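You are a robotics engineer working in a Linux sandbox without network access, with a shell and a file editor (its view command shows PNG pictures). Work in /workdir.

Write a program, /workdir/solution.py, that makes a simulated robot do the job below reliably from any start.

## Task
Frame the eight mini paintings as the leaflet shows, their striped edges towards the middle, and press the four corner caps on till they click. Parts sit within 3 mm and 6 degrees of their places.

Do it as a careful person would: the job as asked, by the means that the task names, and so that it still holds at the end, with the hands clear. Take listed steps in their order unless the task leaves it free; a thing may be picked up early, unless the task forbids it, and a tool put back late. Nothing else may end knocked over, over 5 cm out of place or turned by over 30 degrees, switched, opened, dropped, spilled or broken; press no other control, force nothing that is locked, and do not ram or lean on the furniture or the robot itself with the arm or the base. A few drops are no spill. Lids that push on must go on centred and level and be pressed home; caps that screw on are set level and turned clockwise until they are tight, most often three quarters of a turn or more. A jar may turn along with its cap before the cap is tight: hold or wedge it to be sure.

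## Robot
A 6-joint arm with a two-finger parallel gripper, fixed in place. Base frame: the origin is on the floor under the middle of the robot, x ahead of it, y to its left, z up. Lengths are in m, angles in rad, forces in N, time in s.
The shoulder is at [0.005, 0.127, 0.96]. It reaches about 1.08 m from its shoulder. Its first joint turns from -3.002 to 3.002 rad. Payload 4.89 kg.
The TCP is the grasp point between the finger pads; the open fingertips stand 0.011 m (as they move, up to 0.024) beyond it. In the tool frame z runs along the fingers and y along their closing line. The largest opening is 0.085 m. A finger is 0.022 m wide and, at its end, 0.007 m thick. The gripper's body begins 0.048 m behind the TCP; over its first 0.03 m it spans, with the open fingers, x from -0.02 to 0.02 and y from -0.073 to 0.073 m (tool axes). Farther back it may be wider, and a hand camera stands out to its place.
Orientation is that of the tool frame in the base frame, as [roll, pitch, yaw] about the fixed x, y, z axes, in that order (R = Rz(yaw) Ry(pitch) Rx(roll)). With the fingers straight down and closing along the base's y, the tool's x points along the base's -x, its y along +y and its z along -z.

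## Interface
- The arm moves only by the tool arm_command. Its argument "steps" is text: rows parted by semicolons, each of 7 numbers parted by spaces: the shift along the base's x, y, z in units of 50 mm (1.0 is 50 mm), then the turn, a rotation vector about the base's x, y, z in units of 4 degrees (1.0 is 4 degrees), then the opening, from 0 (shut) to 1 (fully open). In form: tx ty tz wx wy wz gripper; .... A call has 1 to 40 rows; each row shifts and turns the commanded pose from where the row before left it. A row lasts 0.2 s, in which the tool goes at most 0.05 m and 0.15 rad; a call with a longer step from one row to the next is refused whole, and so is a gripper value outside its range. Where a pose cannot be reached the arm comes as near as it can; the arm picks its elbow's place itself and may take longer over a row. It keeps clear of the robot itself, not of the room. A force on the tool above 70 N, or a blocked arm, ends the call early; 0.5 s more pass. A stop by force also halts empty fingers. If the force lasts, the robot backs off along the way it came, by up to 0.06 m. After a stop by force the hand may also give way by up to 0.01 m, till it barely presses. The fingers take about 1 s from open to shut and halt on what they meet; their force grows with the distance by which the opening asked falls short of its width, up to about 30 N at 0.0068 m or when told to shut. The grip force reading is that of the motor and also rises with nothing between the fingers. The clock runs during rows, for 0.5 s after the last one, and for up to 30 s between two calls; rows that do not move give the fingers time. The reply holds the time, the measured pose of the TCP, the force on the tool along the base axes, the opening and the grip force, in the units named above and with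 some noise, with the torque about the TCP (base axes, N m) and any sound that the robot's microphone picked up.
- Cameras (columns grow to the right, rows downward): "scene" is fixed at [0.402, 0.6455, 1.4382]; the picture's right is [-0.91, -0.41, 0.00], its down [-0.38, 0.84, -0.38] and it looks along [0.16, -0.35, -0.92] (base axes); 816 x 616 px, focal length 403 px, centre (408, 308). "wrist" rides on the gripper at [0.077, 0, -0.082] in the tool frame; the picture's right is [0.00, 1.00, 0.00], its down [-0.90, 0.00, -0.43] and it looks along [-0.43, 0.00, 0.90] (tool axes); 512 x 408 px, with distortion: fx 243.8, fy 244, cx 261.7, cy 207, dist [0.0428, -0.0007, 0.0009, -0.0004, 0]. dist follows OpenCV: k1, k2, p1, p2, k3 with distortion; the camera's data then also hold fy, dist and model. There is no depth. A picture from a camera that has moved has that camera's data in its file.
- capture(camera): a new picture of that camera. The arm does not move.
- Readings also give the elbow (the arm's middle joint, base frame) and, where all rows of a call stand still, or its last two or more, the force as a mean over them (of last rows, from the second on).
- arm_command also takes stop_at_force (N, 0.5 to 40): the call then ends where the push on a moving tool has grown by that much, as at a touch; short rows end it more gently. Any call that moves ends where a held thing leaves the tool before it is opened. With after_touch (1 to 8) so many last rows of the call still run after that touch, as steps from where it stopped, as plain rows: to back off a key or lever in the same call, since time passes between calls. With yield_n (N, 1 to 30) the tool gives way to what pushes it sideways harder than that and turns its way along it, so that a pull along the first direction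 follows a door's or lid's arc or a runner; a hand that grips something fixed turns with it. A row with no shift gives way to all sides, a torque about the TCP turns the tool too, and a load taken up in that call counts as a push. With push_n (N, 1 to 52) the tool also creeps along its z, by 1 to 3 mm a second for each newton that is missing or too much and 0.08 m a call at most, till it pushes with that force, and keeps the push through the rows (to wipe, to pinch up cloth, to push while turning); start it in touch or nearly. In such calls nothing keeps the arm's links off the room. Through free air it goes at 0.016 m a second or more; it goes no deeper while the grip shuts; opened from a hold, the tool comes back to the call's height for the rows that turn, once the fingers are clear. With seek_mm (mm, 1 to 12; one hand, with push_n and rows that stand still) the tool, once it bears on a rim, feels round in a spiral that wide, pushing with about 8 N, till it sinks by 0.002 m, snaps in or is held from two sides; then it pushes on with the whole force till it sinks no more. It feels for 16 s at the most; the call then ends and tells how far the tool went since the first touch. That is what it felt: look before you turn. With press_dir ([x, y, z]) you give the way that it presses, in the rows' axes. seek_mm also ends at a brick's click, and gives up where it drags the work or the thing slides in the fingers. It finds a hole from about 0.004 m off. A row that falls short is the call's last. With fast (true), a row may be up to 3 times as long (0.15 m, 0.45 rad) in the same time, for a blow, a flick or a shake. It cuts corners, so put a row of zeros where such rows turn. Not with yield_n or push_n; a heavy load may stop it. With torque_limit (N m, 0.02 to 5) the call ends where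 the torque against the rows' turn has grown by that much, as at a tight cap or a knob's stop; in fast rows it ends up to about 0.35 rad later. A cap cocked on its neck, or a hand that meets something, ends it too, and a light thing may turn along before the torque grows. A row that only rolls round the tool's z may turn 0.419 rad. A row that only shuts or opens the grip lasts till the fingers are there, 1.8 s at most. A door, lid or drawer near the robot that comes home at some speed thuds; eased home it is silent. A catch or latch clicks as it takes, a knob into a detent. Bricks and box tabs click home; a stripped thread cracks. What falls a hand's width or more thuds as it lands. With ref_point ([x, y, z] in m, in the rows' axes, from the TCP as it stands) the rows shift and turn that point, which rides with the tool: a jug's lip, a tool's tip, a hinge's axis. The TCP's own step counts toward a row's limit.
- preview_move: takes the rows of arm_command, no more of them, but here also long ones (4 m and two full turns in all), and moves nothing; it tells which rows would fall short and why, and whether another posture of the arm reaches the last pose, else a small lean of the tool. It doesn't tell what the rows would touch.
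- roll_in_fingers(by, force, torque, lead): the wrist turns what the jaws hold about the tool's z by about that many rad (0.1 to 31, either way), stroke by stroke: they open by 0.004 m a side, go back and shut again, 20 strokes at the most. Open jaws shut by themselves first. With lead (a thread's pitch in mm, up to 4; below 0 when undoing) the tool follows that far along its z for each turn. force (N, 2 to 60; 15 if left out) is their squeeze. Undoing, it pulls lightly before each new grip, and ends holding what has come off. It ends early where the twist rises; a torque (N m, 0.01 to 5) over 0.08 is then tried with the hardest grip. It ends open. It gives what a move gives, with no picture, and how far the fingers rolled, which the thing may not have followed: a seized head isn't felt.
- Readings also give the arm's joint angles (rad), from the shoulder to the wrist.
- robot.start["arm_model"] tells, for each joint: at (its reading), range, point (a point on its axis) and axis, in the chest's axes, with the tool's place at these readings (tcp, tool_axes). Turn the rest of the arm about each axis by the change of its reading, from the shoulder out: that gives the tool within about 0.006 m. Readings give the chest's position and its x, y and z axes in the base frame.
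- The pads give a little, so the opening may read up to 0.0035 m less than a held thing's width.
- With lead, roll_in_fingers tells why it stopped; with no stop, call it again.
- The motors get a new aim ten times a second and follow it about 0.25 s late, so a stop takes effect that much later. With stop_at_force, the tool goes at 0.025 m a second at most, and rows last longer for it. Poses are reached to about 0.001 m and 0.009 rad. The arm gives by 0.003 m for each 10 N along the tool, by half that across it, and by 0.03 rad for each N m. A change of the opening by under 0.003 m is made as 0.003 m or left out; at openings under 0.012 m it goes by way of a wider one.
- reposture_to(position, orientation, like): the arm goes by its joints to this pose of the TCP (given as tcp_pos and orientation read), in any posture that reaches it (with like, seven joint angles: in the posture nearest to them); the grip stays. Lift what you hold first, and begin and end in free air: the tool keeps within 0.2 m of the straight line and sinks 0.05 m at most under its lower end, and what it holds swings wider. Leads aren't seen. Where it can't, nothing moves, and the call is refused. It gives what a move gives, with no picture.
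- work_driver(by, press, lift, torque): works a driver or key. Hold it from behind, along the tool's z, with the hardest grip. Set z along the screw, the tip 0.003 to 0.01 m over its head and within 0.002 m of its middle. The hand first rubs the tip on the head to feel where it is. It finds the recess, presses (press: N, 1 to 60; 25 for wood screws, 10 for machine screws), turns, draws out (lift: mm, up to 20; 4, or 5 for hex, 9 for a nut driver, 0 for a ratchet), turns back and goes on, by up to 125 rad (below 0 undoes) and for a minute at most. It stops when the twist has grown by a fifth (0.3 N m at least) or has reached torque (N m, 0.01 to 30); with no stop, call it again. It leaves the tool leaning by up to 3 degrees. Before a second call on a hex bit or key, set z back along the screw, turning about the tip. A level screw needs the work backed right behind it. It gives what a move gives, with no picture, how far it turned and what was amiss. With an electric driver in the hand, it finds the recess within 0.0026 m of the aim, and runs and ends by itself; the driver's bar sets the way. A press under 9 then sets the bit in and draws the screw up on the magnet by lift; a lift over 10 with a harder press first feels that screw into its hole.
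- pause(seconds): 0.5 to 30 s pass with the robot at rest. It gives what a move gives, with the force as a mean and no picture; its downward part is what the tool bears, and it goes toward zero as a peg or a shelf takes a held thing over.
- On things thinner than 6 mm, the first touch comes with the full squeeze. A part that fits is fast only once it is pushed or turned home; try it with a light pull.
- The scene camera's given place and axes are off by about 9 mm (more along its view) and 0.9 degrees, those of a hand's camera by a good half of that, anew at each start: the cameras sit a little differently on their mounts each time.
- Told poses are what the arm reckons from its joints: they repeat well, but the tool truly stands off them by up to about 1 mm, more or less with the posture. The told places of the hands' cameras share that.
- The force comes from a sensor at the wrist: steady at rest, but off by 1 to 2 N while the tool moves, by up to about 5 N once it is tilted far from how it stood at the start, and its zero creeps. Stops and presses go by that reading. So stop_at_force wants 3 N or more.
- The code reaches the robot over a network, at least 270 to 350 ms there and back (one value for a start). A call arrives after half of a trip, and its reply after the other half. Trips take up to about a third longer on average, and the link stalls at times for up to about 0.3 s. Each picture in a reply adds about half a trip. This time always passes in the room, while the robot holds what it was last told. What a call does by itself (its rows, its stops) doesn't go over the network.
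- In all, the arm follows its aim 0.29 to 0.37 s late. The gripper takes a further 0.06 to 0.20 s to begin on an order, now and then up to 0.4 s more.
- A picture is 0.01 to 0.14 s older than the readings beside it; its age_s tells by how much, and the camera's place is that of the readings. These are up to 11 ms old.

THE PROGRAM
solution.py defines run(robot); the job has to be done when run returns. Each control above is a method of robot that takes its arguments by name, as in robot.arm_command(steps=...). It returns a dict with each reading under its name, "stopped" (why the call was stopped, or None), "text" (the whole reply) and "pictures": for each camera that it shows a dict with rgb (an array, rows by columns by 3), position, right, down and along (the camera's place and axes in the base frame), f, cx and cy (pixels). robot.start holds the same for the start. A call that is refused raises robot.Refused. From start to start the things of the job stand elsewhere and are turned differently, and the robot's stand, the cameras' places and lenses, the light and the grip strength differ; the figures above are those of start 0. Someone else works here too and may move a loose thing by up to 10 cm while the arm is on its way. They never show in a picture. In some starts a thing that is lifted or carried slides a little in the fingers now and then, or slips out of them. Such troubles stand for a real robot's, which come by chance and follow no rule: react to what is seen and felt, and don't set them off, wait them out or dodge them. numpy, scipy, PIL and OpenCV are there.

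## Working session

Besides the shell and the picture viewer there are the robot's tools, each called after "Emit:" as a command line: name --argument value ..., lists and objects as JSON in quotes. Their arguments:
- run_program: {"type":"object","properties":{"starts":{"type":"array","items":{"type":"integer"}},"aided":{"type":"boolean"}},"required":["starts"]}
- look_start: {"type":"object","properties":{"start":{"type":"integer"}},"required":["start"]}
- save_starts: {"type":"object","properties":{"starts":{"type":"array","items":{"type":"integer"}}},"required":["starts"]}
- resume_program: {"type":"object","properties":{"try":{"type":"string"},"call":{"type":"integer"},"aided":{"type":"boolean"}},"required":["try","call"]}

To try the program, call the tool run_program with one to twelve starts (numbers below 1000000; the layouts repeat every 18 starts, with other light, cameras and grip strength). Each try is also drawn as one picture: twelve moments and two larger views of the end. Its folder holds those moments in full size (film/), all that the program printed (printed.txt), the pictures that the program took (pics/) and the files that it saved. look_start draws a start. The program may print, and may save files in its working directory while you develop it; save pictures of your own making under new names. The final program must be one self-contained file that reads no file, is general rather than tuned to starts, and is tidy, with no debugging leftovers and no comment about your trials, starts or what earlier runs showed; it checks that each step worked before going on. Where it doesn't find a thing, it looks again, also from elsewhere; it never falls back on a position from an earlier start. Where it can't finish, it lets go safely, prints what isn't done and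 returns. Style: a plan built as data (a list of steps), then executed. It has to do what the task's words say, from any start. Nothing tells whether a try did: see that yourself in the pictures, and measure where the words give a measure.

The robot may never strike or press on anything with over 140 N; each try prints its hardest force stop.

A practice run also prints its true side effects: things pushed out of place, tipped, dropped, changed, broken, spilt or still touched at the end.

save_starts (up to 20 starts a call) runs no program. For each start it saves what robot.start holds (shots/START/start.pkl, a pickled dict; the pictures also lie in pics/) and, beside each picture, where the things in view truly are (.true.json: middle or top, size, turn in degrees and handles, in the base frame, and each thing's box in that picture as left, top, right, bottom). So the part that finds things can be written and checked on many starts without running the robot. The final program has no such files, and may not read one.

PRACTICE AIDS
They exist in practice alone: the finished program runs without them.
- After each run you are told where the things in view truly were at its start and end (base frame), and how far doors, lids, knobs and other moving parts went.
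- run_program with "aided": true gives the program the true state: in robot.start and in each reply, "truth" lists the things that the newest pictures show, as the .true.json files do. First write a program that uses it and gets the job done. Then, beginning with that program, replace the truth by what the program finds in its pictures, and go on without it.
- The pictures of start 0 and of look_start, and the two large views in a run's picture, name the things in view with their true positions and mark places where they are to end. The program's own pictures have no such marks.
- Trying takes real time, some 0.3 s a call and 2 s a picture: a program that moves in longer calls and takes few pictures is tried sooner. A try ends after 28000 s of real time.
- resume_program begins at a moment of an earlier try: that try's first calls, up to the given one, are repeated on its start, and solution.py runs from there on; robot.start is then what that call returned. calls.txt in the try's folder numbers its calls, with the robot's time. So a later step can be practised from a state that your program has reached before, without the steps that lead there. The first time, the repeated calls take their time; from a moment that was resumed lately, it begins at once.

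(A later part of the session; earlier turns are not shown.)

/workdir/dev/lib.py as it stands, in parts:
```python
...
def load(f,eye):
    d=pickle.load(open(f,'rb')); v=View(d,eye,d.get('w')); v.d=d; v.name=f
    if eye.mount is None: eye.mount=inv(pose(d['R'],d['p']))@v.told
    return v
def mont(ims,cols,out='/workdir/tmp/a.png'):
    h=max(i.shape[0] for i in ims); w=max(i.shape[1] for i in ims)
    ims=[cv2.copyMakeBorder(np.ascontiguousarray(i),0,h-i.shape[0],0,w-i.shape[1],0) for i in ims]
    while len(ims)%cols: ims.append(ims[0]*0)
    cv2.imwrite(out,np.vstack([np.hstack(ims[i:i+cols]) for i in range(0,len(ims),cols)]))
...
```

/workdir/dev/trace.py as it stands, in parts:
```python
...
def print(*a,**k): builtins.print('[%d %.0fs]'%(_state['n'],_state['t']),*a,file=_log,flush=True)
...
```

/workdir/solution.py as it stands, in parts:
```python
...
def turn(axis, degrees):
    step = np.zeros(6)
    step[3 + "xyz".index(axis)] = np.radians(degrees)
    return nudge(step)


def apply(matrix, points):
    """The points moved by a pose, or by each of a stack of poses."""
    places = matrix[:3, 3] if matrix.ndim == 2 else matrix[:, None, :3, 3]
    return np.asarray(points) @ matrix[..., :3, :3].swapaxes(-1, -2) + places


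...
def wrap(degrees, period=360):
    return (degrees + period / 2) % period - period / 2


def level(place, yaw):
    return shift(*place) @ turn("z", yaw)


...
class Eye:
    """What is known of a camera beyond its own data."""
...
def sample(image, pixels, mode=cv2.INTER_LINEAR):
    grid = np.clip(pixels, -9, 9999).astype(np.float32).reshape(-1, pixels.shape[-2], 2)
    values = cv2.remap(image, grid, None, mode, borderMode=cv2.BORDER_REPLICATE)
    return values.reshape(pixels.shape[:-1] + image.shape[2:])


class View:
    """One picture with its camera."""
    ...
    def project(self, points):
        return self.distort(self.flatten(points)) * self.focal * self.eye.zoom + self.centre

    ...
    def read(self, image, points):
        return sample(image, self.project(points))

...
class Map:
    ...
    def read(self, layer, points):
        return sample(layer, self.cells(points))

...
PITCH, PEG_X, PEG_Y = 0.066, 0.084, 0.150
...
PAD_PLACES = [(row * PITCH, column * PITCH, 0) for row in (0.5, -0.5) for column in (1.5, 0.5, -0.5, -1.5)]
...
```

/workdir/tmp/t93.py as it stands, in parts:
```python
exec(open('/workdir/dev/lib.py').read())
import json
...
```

Emit:
run_program --starts '[98,99,100,101,102,103]'

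```text
start 98: the program ran to its end; ended at 1031 s after 528 calls; force stops 0; side effects: none; picture: runs/046_start98/film.png
truly, at the start (base frame, m): backing board middle [0.582, 0.306, 0.772], turned -90.0 degrees; mini painting middle [0.503, -0.106, 0.757], turned -75.0 degrees; mini painting middle [0.634, 0.626, 0.757], turned -167.0 degrees; mini painting middle [0.558, 0.556, 0.757], turned -19.0 degrees; mini painting middle [0.701, 0.084, 0.757], turned 174.0 degrees; mini painting middle [0.597, 0.091, 0.757], turned -174.0 degrees; mini painting middle [0.463, 0.633, 0.755], turned 59.0 degrees; mini painting middle [0.457, -0.022, 0.754], turned 174.0 degrees; mini painting middle [0.538, 0.723, 0.756], turned -130.0 degrees; long frame rail middle [0.719, 0.305, 0.759], turned -90.0 degrees; short frame rail middle [0.764, 0.6, 0.759], turned -90.0 degrees; long frame rail middle [0.771, 0.305, 0.759], turned -90.0 degrees; short frame rail middle [0.681, -0.099, 0.759], turned -90.0 degrees; corner cap middle [0.694, 0.675, 0.756], turned 176.0 degrees; corner cap middle [0.666, 0.538, 0.756], turned -124.0 degrees; corner cap middle [0.562, -0.101, 0.756], turned 88.0 degrees
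truly, at the end (base frame, m): backing board middle [0.583, 0.306, 0.772], turned -90.0 degrees; mini painting middle [0.616, 0.405, 0.775], turned -90.0 degrees; mini painting middle [0.616, 0.339, 0.775], turned -90.0 degrees; mini painting middle [0.616, 0.272, 0.775], turned -91.0 degrees; mini painting middle [0.615, 0.206, 0.775], turned -90.0 degrees; mini painting middle [0.55, 0.405, 0.775], turned -90.0 degrees; mini painting middle [0.55, 0.34, 0.775], turned -90.0 degrees; mini painting middle [0.55, 0.273, 0.775], turned -90.0 degrees; mini painting middle [0.549, 0.207, 0.775], turned -90.0 degrees; long frame rail middle [0.667, 0.305, 0.777], turned -90.0 degrees; short frame rail middle [0.584, 0.456, 0.777], turned 180.0 degrees; long frame rail middle [0.499, 0.306, 0.777], turned -90.0 degrees; short frame rail middle [0.583, 0.156, 0.777], turned 0.0 degrees; corner cap middle [0.5, 0.456, 0.795], turned 160.0 degrees; corner cap middle [0.668, 0.455, 0.795], turned -139.0 degrees; corner cap middle [0.498, 0.156, 0.795], turned 117.0 degrees
The paintings are framed and all four caps have clicked.

start 99: the program ran to its end; ended at 1183 s after 611 calls; force stops 0; side effects: none; picture: runs/046_start99/film.png
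truly, at the start (base frame, m): backing board middle [0.687, 0.321, 0.772], turned -90.0 degrees; mini painting middle [0.609, 0.106, 0.757], turned 32.0 degrees; mini painting middle [0.714, 0.602, 0.757], turned -159.0 degrees; mini painting middle [0.629, 0.567, 0.757], turned -90.0 degrees; mini painting middle [0.809, -0.078, 0.757], turned 72.0 degrees; mini painting middle [0.762, 0.115, 0.757], turned -90.0 degrees; mini painting middle [0.576, 0.66, 0.756], turned -164.0 degrees; mini painting middle [0.67, -0.092, 0.756], turned -78.0 degrees; mini painting middle [0.897, 0.624, 0.757], turned -172.0 degrees; long frame rail middle [0.813, 0.215, 0.759], turned 89.0 degrees; short frame rail middle [0.713, 0.729, 0.759], turned 10.0 degrees; long frame rail middle [0.876, 0.32, 0.759], turned -90.0 degrees; short frame rail middle [0.885, 0.053, 0.759], turned 92.0 degrees; corner cap middle [0.568, 0.564, 0.748], turned -62.0 degrees; corner cap middle [0.655, 0.68, 0.756], turned -98.0 degrees; corner cap middle [0.755, 0.031, 0.756], turned 57.0 degrees
truly, at the end (base frame, m): backing board middle [0.688, 0.321, 0.772], turned -90.0 degrees; mini painting middle [0.722, 0.421, 0.775], turned -90.0 degrees; mini painting middle [0.721, 0.354, 0.775], turned -90.0 degrees; mini painting middle [0.721, 0.288, 0.775], turned -90.0 degrees; mini painting middle [0.721, 0.223, 0.775], turned -90.0 degrees; mini painting middle [0.655, 0.42, 0.775], turned -90.0 degrees; mini painting middle [0.656, 0.354, 0.775], turned -90.0 degrees; mini painting middle [0.655, 0.289, 0.775], turned -89.0 degrees; mini painting middle [0.655, 0.223, 0.775], turned -90.0 degrees; long frame rail middle [0.604, 0.322, 0.777], turned 90.0 degrees; short frame rail middle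 [0.689, 0.471, 0.777], turned -1.0 degrees; long frame rail middle [0.772, 0.321, 0.777], turned -90.0 degrees; short frame rail middle [0.687, 0.171, 0.777], turned 180.0 degrees; corner cap middle [0.773, 0.471, 0.795], turned -54.0 degrees; corner cap middle [0.605, 0.472, 0.795], turned -113.0 degrees; corner cap middle [0.603, 0.172, 0.795], turned 72.0 degrees
Trying the red painting again: it slipped out of the fingers.
Trying the far left cap again: the fingers met something above it.
The paintings are framed and all four caps have clicked.

start 100: the program ran to its end; ended at 1059 s after 541 calls; force stops 0; side effects: none; picture: runs/046_start100/film.png
truly, at the start (base frame, m): backing board middle [0.492, 0.191, 0.772], turned 91.0 degrees; mini painting middle [0.592, -0.082, 0.757], turned -144.0 degrees; mini painting middle [0.528, 0.556, 0.757], turned -133.0 degrees; mini painting middle [0.631, 0.433, 0.757], turned 38.0 degrees; mini painting middle [0.572, -0.206, 0.757], turned 179.0 degrees; mini painting middle [0.766, -0.13, 0.754], turned 2.0 degrees; mini painting middle [0.441, 0.553, 0.757], turned -136.0 degrees; mini painting middle [0.435, -0.173, 0.757], turned 119.0 degrees; mini painting middle [0.447, 0.424, 0.757], turned -48.0 degrees; long frame rail middle [0.667, 0.165, 0.759], turned -90.0 degrees; short frame rail middle [0.693, 0.525, 0.759], turned 88.0 degrees; long frame rail middle [0.719, 0.165, 0.759], turned -90.0 degrees; short frame rail middle [0.69, -0.198, 0.759], turned -97.0 degrees; corner cap middle [0.744, 0.353, 0.756], turned -105.0 degrees; corner cap middle [0.624, 0.541, 0.756], turned -86.0 degrees; corner cap middle [0.438, -0.031, 0.756], turned 168.0 degrees
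truly, at the end (base frame, m): backing board middle [0.492, 0.191, 0.772], turned 91.0 degrees; mini painting middle [0.524, 0.291, 0.775], turned -89.0 degrees; mini painting middle [0.526, 0.225, 0.775], turned -89.0 degrees; mini painting middle [0.526, 0.158, 0.775], turned -89.0 degrees; mini painting middle [0.527, 0.093, 0.775], turned -89.0 degrees; mini painting middle [0.457, 0.29, 0.775], turned -89.0 degrees; mini painting middle [0.459, 0.223, 0.775], turned -89.0 degrees; mini painting middle [0.461, 0.158, 0.775], turned -88.0 degrees; mini painting middle [0.462, 0.091, 0.775], turned -90.0 degrees; long frame rail middle [0.577, 0.192, 0.777], turned -89.0 degrees; short frame rail middle [0.49, 0.341, 0.777], turned 1.0 degrees; long frame rail middle [0.408, 0.189, 0.777], turned -89.0 degrees; short frame rail middle [0.495, 0.041, 0.777], turned 1.0 degrees; corner cap middle [0.574, 0.343, 0.795], turned -103.0 degrees; corner cap middle [0.406, 0.339, 0.795], turned -85.0 degrees; corner cap middle [0.411, 0.04, 0.795], turned -174.0 degrees
Trying the left rail again: it slipped out of the fingers.
The paintings are framed and all four caps have clicked.

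start 101: the program ran to its end; ended at 1155 s after 586 calls; force stops 0; side effects: none; picture: runs/046_start101/film.png
truly, at the start (base frame, m): backing board middle [0.597, 0.341, 0.772], turned 93.0 degrees; mini painting middle [0.576, -0.049, 0.756], turned -113.0 degrees; mini painting middle [0.828, 0.658, 0.757], turned -161.0 degrees; mini painting middle [0.72, 0.698, 0.757], turned 19.0 degrees; mini painting middle [0.655, 0.104, 0.757], turned 90.0 degrees; mini painting middle [0.558, 0.107, 0.757], turned -82.0 degrees; mini painting middle [0.512, 0.668, 0.755], turned -172.0 degrees; mini painting middle [0.751, 0.015, 0.757], turned 23.0 degrees; mini painting middle [0.656, 0.59, 0.757], turned 172.0 degrees; long frame rail middle [0.767, 0.365, 0.759], turned -90.0 degrees; short frame rail middle [0.703, 0.804, 0.75], turned -2.0 degrees; long frame rail middle [0.819, 0.365, 0.759], turned -90.0 degrees; short frame rail middle [0.81, 0.07, 0.759], turned -90.0 degrees; corner cap middle [0.704, 0.53, 0.756], turned 179.0 degrees; corner cap middle [0.619, 0.722, 0.756], turned 85.0 degrees; corner cap middle [0.769, 0.163, 0.756], turned 75.0 degrees
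truly, at the end (base frame, m): backing board middle [0.597, 0.341, 0.772], turned 93.0 degrees; mini painting middle [0.625, 0.442, 0.775], turned -87.0 degrees; mini painting middle [0.629, 0.376, 0.775], turned -87.0 degrees; mini painting middle [0.633, 0.31, 0.775], turned -87.0 degrees; mini painting middle [0.635, 0.244, 0.775], turned -87.0 degrees; mini painting middle [0.559, 0.439, 0.775], turned -87.0 degrees; mini painting middle [0.563, 0.373, 0.775], turned -87.0 degrees; mini painting middle [0.567, 0.307, 0.775], turned -88.0 degrees; mini painting middle [0.569, 0.241, 0.775], turned -87.0 degrees; long frame rail middle [0.682, 0.346, 0.777], turned -87.0 degrees; short frame rail middle [0.59, 0.492, 0.777], turned 3.0 degrees; long frame rail middle [0.513, 0.337, 0.777], turned -87.0 degrees; short frame rail middle [0.605, 0.191, 0.777], turned 3.0 degrees; corner cap middle [0.674, 0.495, 0.795], turned -176.0 degrees; corner cap middle [0.506, 0.487, 0.795], turned 73.0 degrees; corner cap middle [0.689, 0.196, 0.795], turned 77.0 degrees
Trying the blue painting again: it is no longer where it was.
The paintings are framed and all four caps have clicked.

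start 102: the program ran to its end; ended at 1356 s after 661 calls; force stops 0; side effects: none; picture: runs/046_start102/film.png
truly, at the start (base frame, m): backing board middle [0.633, 0.178, 0.772], turned -91.0 degrees; mini painting middle [0.567, -0.065, 0.757], turned -1.0 degrees; mini painting middle [0.645, 0.573, 0.757], turned 46.0 degrees; mini painting middle [0.564, 0.449, 0.757], turned 152.0 degrees; mini painting middle [0.591, -0.162, 0.757], turned -68.0 degrees; mini painting middle [0.652, -0.067, 0.757], turned 89.0 degrees; mini painting middle [0.759, 0.512, 0.757], turned -88.0 degrees; mini painting middle [0.756, -0.183, 0.757], turned -3.0 degrees; mini painting middle [0.543, 0.588, 0.755], turned 31.0 degrees; long frame rail middle [0.776, 0.26, 0.759], turned -95.0 degrees; short frame rail middle [0.845, 0.49, 0.759], turned 101.0 degrees; long frame rail middle [0.822, 0.173, 0.759], turned -91.0 degrees; short frame rail middle [0.805, -0.121, 0.759], turned -91.0 degrees; corner cap middle [0.499, 0.527, 0.747], turned 16.0 degrees; corner cap middle [0.652, 0.364, 0.756], turned -151.0 degrees; corner cap middle [0.859, -0.137, 0.747], turned 60.0 degrees
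truly, at the end (base frame, m): backing board middle [0.634, 0.178, 0.772], turned -91.0 degrees; mini painting middle [0.67, 0.276, 0.775], turned -91.0 degrees; mini painting middle [0.668, 0.21, 0.775], turned -91.0 degrees; mini painting middle [0.666, 0.144, 0.775], turned -92.0 degrees; mini painting middle [0.664, 0.078, 0.775], turned -92.0 degrees; mini painting middle [0.602, 0.278, 0.775], turned -91.0 degrees; mini painting middle [0.602, 0.212, 0.775], turned -92.0 degrees; mini painting middle [0.6, 0.147, 0.775], turned -92.0 degrees; mini painting middle [0.598, 0.081, 0.775], turned -92.0 degrees; long frame rail middle [0.718, 0.176, 0.777], turned -91.0 degrees; short frame rail middle [0.638, 0.328, 0.777], turned -1.0 degrees; long frame rail middle [0.549, 0.18, 0.777], turned -91.0 degrees; short frame rail middle [0.629, 0.028, 0.777], turned 179.0 degrees; corner cap middle [0.554, 0.33, 0.795], turned -170.0 degrees; corner cap middle [0.721, 0.326, 0.795], turned 118.0 degrees; corner cap middle [0.546, 0.031, 0.795], turned 43.0 degrees
Trying the far rail again: it slipped out of the fingers.
Trying the right rail again: it slipped out of the fingers.
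The paintings are framed and all four caps have clicked.

start 103: the program ran to its end; ended at 1260 s after 643 calls; force stops 0; side effects: none; picture: runs/046_start103/film.png
truly, at the start (base frame, m): backing board middle [0.53, 0.265, 0.772], turned -90.0 degrees; mini painting middle [0.531, -0.151, 0.756], turned 31.0 degrees; mini painting middle [0.583, 0.644, 0.757], turned 99.0 degrees; mini painting middle [0.436, 0.476, 0.757], turned 168.0 degrees; mini painting middle [0.611, 0.02, 0.757], turned 84.0 degrees; mini painting middle [0.638, -0.135, 0.757], turned -131.0 degrees; mini painting middle [0.435, 0.609, 0.757], turned -158.0 degrees; mini painting middle [0.414, -0.07, 0.756], turned 111.0 degrees; mini painting middle [0.514, 0.5, 0.757], turned 110.0 degrees; long frame rail middle [0.667, 0.265, 0.759], turned -90.0 degrees; short frame rail middle [0.71, 0.56, 0.759], turned -90.0 degrees; long frame rail middle [0.719, 0.265, 0.759], turned -90.0 degrees; short frame rail middle [0.751, 0.015, 0.759], turned -171.0 degrees; corner cap middle [0.497, 0.654, 0.756], turned 48.0 degrees; corner cap middle [0.777, 0.541, 0.747], turned -10.0 degrees; corner cap middle [0.774, -0.038, 0.747], turned -116.0 degrees
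truly, at the end (base frame, m): backing board middle [0.53, 0.265, 0.772], turned -90.0 degrees; mini painting middle [0.564, 0.365, 0.775], turned -90.0 degrees; mini painting middle [0.564, 0.299, 0.775], turned -90.0 degrees; mini painting middle [0.564, 0.232, 0.775], turned -89.0 degrees; mini painting middle [0.563, 0.166, 0.775], turned -90.0 degrees; mini painting middle [0.497, 0.365, 0.775], turned -90.0 degrees; mini painting middle [0.498, 0.297, 0.775], turned -90.0 degrees; mini painting middle [0.497, 0.232, 0.775], turned -90.0 degrees; mini painting middle [0.497, 0.166, 0.775], turned -90.0 degrees; long frame rail middle [0.615, 0.265, 0.777], turned -90.0 degrees; short frame rail middle [0.53, 0.416, 0.777], turned 180.0 degrees; long frame rail middle [0.446, 0.265, 0.777], turned -90.0 degrees; short frame rail middle [0.531, 0.115, 0.777], turned -180.0 degrees; corner cap middle [0.447, 0.415, 0.795], turned 33.0 degrees; corner cap middle [0.615, 0.415, 0.795], turned 103.0 degrees; corner cap middle [0.446, 0.115, 0.795], turned -66.0 degrees
Trying the teal painting again: it is no longer where it was.
The paintings are framed and all four caps have clicked.
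```

```bash
cd /workdir && cat > tmp/ends.txt <<'E'
86: 530 315 -90; 564 414 -90; 564 348 -90; 563 282 -90; 563 217 -90; 498 414 -90; 497 349 -90; 498 283 -89; 497 216 -90; 615 315 -90; 531 465 180; 446 316 -90; 530 165 180; 614 465 0; 446 465 0; 446 165 0
87: 509 208 96; 531 310 -84; 538 244 -84; 546 179 -84; 553 113 -84; 465 303 -84; 473 237 -83; 480 172 -84; 487 106 -84; 593 217 -84; 494 358 6; 425 199 -84; 525 59 6; 410 348 0; 577 366 0; 442 50 0
88: 581 265 -90; 614 364 -90; 614 299 -90; 613 233 -91; 614 167 -90; 548 364 -90; 548 299 -90; 548 232 -90; 547 166 -90; 665 265 -90; 581 416 180; 496 265 -90; 580 115 0; 497 416 0; 665 415 0; 664 115 0
89: 535 269 -89; 566 369 -89; 568 302 -89; 569 236 -89; 570 171 -89; 500 367 -89; 501 301 -89; 503 236 -90; 504 169 -89; 620 270 -89; 532 419 -179; 451 267 -89; 538 119 1; 448 417 0; 616 420 0; 454 117 0
90: 531 354 -91; 567 453 -91; 565 387 -91; 563 321 -92; 562 255 -92; 501 455 -91; 499 388 -91; 498 322 -91; 496 256 -91; 616 352 -91; 535 505 179; 448 356 -91; 528 204 -1; 619 502 0; 451 506 0; 444 206 0
91: 630 165 -90; 664 264 -90; 664 198 -90; 663 133 -90; 664 66 -90; 598 264 -91; 598 198 -90; 598 132 -91; 597 67 -90; 714 165 -90; 630 316 180; 546 165 -90; 631 15 0; 547 315 0; 715 315 0; 714 15 0
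92: 522 197 91; 553 296 -89; 554 230 -89; 555 164 -89; 556 99 -89; 487 296 -89; 488 229 -89; 489 164 -89; 490 98 -88; 606 199 -89; 520 348 1; 438 197 -89; 523 47 1; 604 349 0; 436 346 0; 440 46 0
93: 554 334 -91; 588 433 -89; 587 368 -91; 587 301 -92; 586 235 -93; 522 434 -91; 521 368 -90; 521 302 -91; 520 236 -91; 638 333 -91; 556 485 -1; 470 336 -91; 552 184 -1; 472 485 0; 640 483 0; 636 183 0
94: 583 208 -89; 616 308 -89; 616 242 -89; 617 176 -90; 617 110 -89; 549 307 -91; 550 241 -89; 550 175 -89; 551 110 -90; 668 209 -89; 582 359 -180; 499 207 -90; 585 58 -179; 498 358 0; 666 359 0; 669 59 0
95: 481 165 -90; 514 265 -90; 514 198 -90; 514 133 -90; 515 67 -90; 448 265 -90; 448 199 -91; 448 133 -90; 448 67 -88; 565 165 -90; 481 316 180; 397 165 -90; 481 15 180; 565 315 0; 397 315 0; 397 15 0
96: 464 349 -79; 479 452 -79; 491 386 -79; 503 322 -80; 515 258 -80; 413 440 -79; 426 376 -79; 437 310 -79; 450 246 -80; 547 363 -79; 437 496 -170; 381 333 -79; 492 201 11; 520 511 0; 354 481 0; 409 186 0
97: 516 264 -89; 547 363 -89; 548 297 -89; 549 231 -90; 550 165 -90; 481 363 -89; 483 297 -89; 483 231 -89; 483 165 -89; 600 265 -89; 513 414 -179; 431 263 -89; 517 114 -179; 430 413 0; 598 415 0; 601 115 0
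98: 583 306 -90; 616 405 -90; 616 339 -90; 616 272 -91; 615 206 -90; 550 405 -90; 550 340 -90; 550 273 -90; 549 207 -90; 667 305 -90; 584 456 180; 499 306 -90; 583 156 0; 500 456 0; 668 455 0; 498 156 0
99: 688 321 -90; 722 421 -90; 721 354 -90; 721 288 -90; 721 223 -90; 655 420 -90; 656 354 -90; 655 289 -89; 655 223 -90; 604 322 90; 689 471 -1; 772 321 -90; 687 171 180; 773 471 0; 605 472 0; 603 172 0
100: 492 191 91; 524 291 -89; 526 225 -89; 526 158 -89; 527 93 -89; 457 290 -89; 459 223 -89; 461 158 -88; 462 91 -90; 577 192 -89; 490 341 1; 408 189 -89; 495 41 1; 574 343 0; 406 339 0; 411 40 0
101: 597 341 93; 625 442 -87; 629 376 -87; 633 310 -87; 635 244 -87; 559 439 -87; 563 373 -87; 567 307 -88; 569 241 -87; 682 346 -87; 590 492 3; 513 337 -87; 605 191 3; 674 495 0; 506 487 0; 689 196 0
102: 634 178 -91; 670 276 -91; 668 210 -91; 666 144 -92; 664 78 -92; 602 278 -91; 602 212 -92; 600 147 -92; 598 81 -92; 718 176 -91; 638 328 -1; 549 180 -91; 629 28 179; 554 330 0; 721 326 0; 546 31 0
103: 530 265 -90; 564 365 -90; 564 299 -90; 564 232 -89; 563 166 -90; 497 365 -90; 498 297 -90; 497 232 -90; 497 166 -90; 615 265 -90; 530 416 180; 446 265 -90; 531 115 -180; 447 415 0; 615 415 0; 446 115 0
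E
cat > tmp/tend.py <<'E'
exec(open('/workdir/dev/lib.py').read())
import json
pads=np.array(PAD_PLACES)[:,:2]*1000
rails=np.array([(PEG_X,0),(-PEG_X,0),(0,PEG_Y),(0,-PEG_Y)])*1000
caps=np.array(list(product((PEG_X,-PEG_X),(PEG_Y,-PEG_Y))))*1000
ims=[]
for line in open('/workdir/tmp/ends.txt'):
    n,rest=line.split(':'); T=np.array([[float(x) for x in p.split()] for p in rest.split(';')])
    yaw=wrap(T[0,2]+90,180); R=turn('z',yaw)[:2,:2]; L=(T[1:,:2]-T[0,:2])@R
    dp=norm(L[:8]-pads,axis=1).max(); dr=norm(L[8:12,None]-rails,axis=2).min(1).max(); dc=norm(L[12:,None]-caps,axis=2).min(1).max()
    da=max(abs(wrap(T[1:9,2]+90-yaw)).max(),abs(wrap(T[9:13,2]-yaw,90)).max())
    print(n,'paintings %.1f mm, rails %.1f mm, caps %.1f mm, turn %.0f deg'%(dp,dr,dc,da))
    folder=glob.glob(f'/workdir/runs/04[3-6]_start{n}')[0]
    f=sorted(glob.glob(folder+'/pics/*wrist.png'),key=lambda f:int(os.path.basename(f).split('_')[0]))[-1]
    d=json.load(open(f[:-3]+'json')); d['rgb']=np.ascontiguousarray(cv2.imread(f)[...,::-1]); v=View(d,Eye())
    xs,ys=np.meshgrid(np.linspace(.125,-.125,250),np.linspace(.2,-.2,400),indexing='ij')
    P=apply(level((*T[0,:2]/1000,0.783),yaw),np.stack([xs,ys,0*xs],-1))
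    im=np.ascontiguousarray(sample(d['rgb'],v.project(P),cv2.INTER_CUBIC)[...,::-1]); cv2.putText(im,n,(180,16),0,.55,(0,0,0),2); ims.append(im)
mont(ims,4)
E
python3 tmp/tend.py; cmp solution.py runs/046_start103/solution.py && cmp solution.py runs/043_start86/solution.py && echo same; grep -nE "open\(|truth|pickle|imwrite|imread|np\.(load|save)|import os|import sys" solution.py; grep -n "#" solution.py | grep -v -- "-----"
```

```text
86 paintings 1.4 mm, rails 1.0 mm, caps 0.0 mm, turn 1 deg
87 paintings 0.8 mm, rails 1.1 mm, caps 0.9 mm, turn 1 deg
88 paintings 1.4 mm, rails 1.0 mm, caps 1.0 mm, turn 1 deg
89 paintings 0.8 mm, rails 1.1 mm, caps 0.7 mm, turn 1 deg
90 paintings 1.9 mm, rails 1.7 mm, caps 1.5 mm, turn 1 deg
91 paintings 1.0 mm, rails 1.0 mm, caps 1.0 mm, turn 1 deg
92 paintings 0.9 mm, rails 1.6 mm, caps 0.8 mm, turn 1 deg
93 paintings 1.7 mm, rails 1.2 mm, caps 0.8 mm, turn 2 deg
94 paintings 1.8 mm, rails 1.9 mm, caps 2.2 mm, turn 2 deg
95 paintings 1.4 mm, rails 1.0 mm, caps 0.0 mm, turn 2 deg
96 paintings 1.9 mm, rails 2.1 mm, caps 2.5 mm, turn 1 deg
97 paintings 1.8 mm, rails 1.6 mm, caps 1.7 mm, turn 1 deg
98 paintings 1.4 mm, rails 1.0 mm, caps 1.4 mm, turn 1 deg
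99 paintings 1.4 mm, rails 1.0 mm, caps 1.4 mm, turn 1 deg
100 paintings 1.6 mm, rails 1.1 mm, caps 0.8 mm, turn 1 deg
101 paintings 1.4 mm, rails 1.5 mm, caps 1.0 mm, turn 1 deg
102 paintings 1.9 mm, rails 2.4 mm, caps 2.1 mm, turn 1 deg
103 paintings 1.4 mm, rails 1.0 mm, caps 1.0 mm, turn 1 deg
same
186:# Hue from, hue to, saturation from, saturation to; after balancing on the black board.
512:# A part's frame lies in its middle, with z up as it sits in the finished picture frame.
534:    solids: list            # convex pieces of the part
536:    turns: tuple            # turns about its z that leave it the same
537:    offsets: dict           # how far from its middle it may be gripped, with the cost of each
538:    spare_offsets = {}      # further ones, good enough to move it into the open
539:    bite: float             # how far below its top the fingertips go
540:    carry: float            # how far above the mat it is carried
541:    entry: float            # how far above its seat it meets the pad or the pegs
542:    convincing = 0.6        # the share of its edges that the pictures have to bear out
543:    faintness = 0.0         # and how much less will do on the black board
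544:    guided = 0.0068         # from this far above its seat the pad or the pegs guide it
545:    play = 0.0              # how far outward it is aimed, to leave room where parts meet
546:    caught_poses = ()       # how it may hang in its seat and yet look much as if it sat
547:    top_edges = np.zeros((0, 2, 3))     # the two ends of each edge that stands out once it is fitted
548:    tipping = "y", 75       # the tool axis and the angle by which it is tipped onto another face
796:# Its frame lies in the middle of its underside, x away from the robot and y to the left.
1170:LOWEST_TIPS = 0.026     # deeper in the gaps between the paintings the fingers have no room to open
1171:SLACKS = 0.013, 0.004   # how much wider than a part the fingers open to take it
1172:RELEASE = 0.005         # and to let it go
1173:LEEWAY = 0.003          # the room to spare that the wider of the two openings wants
1179:    tool: np.ndarray        # the tool's pose when it grips
1180:    frame: np.ndarray       # at the part's middle: y along the closing line, z through its upper face
1181:    part: np.ndarray        # the part's pose in that frame
1185:    square: bool            # whether the part is held truly enough to be fitted straight away
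1191:    goal: np.ndarray        # the part's pose when it is let go
1312:CRUISE = 0.062          # the hand and its load travel at least this far above the mat
1313:# Turned and banked views tell where the camera sits; those from the sides tell its twist about the tool.
1347:        if self.arm.held is CAP:    # slowest towards the table's front edge, over which it could roll
```

View /workdir/tmp/a.png

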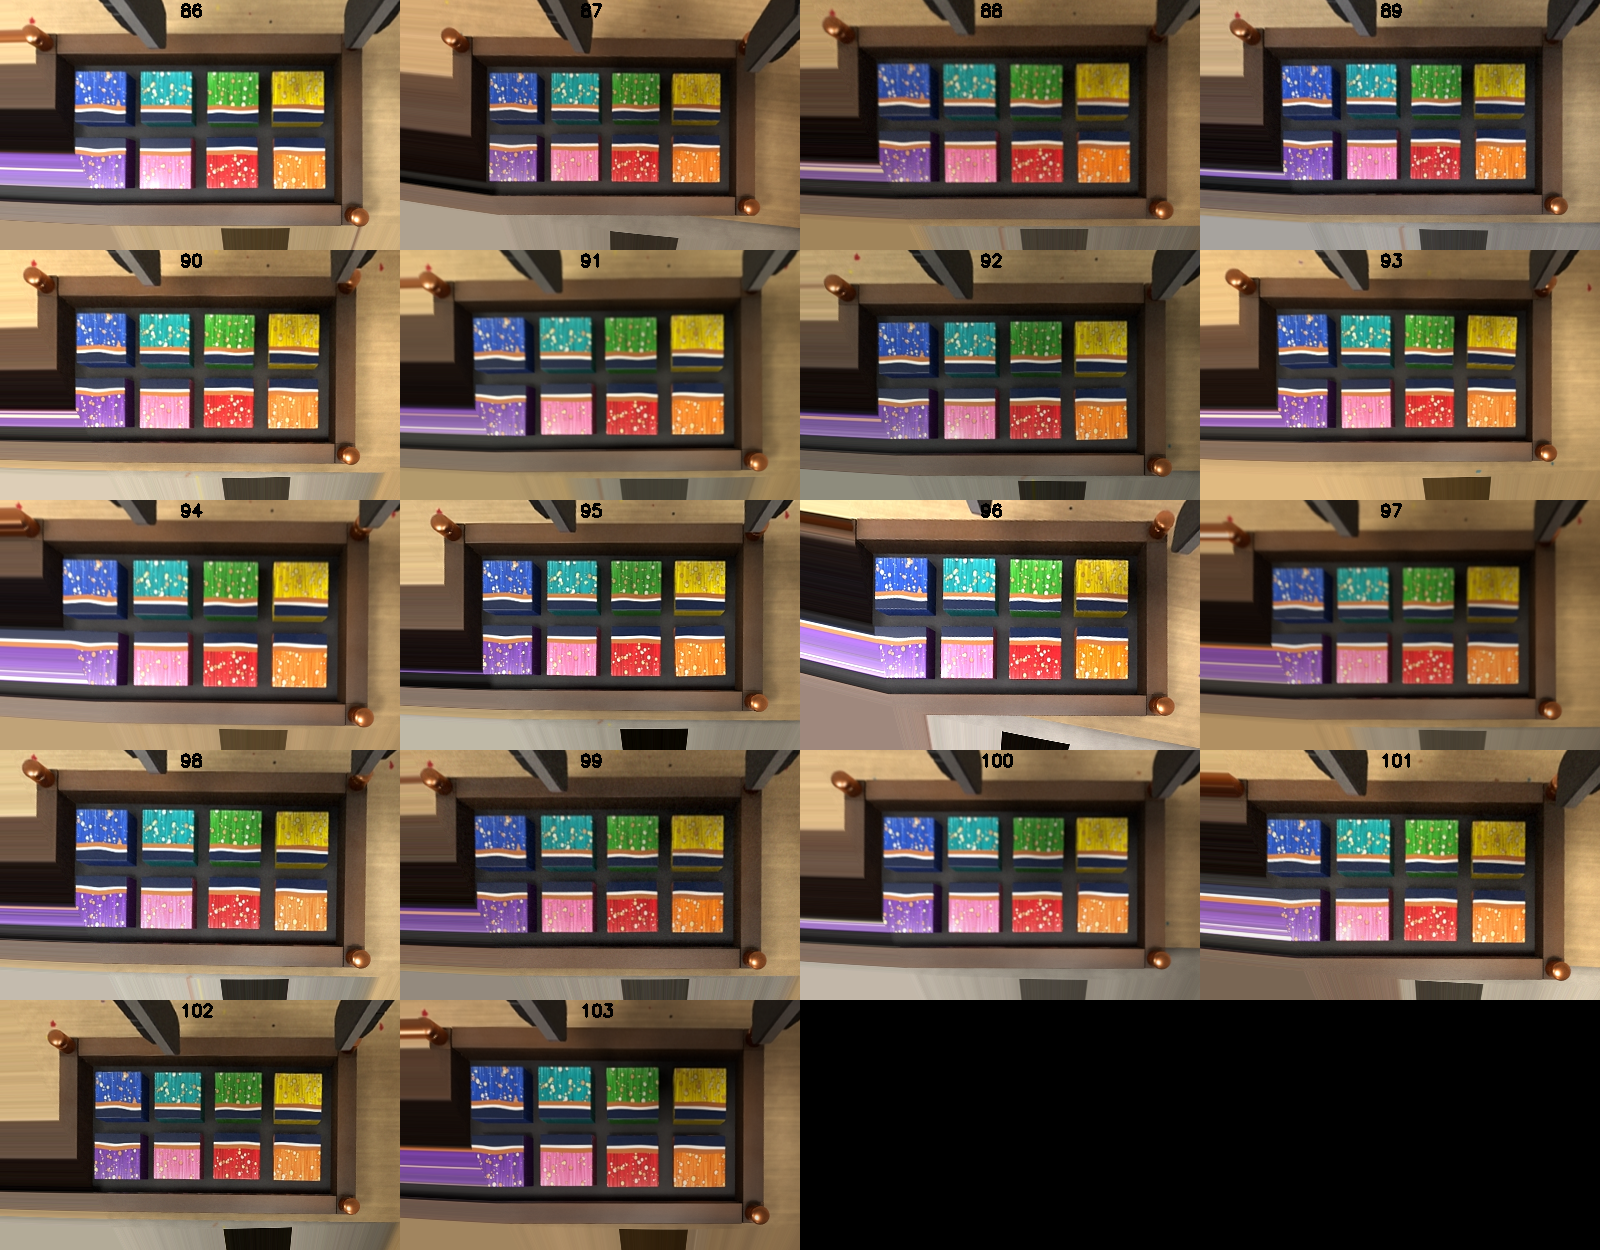

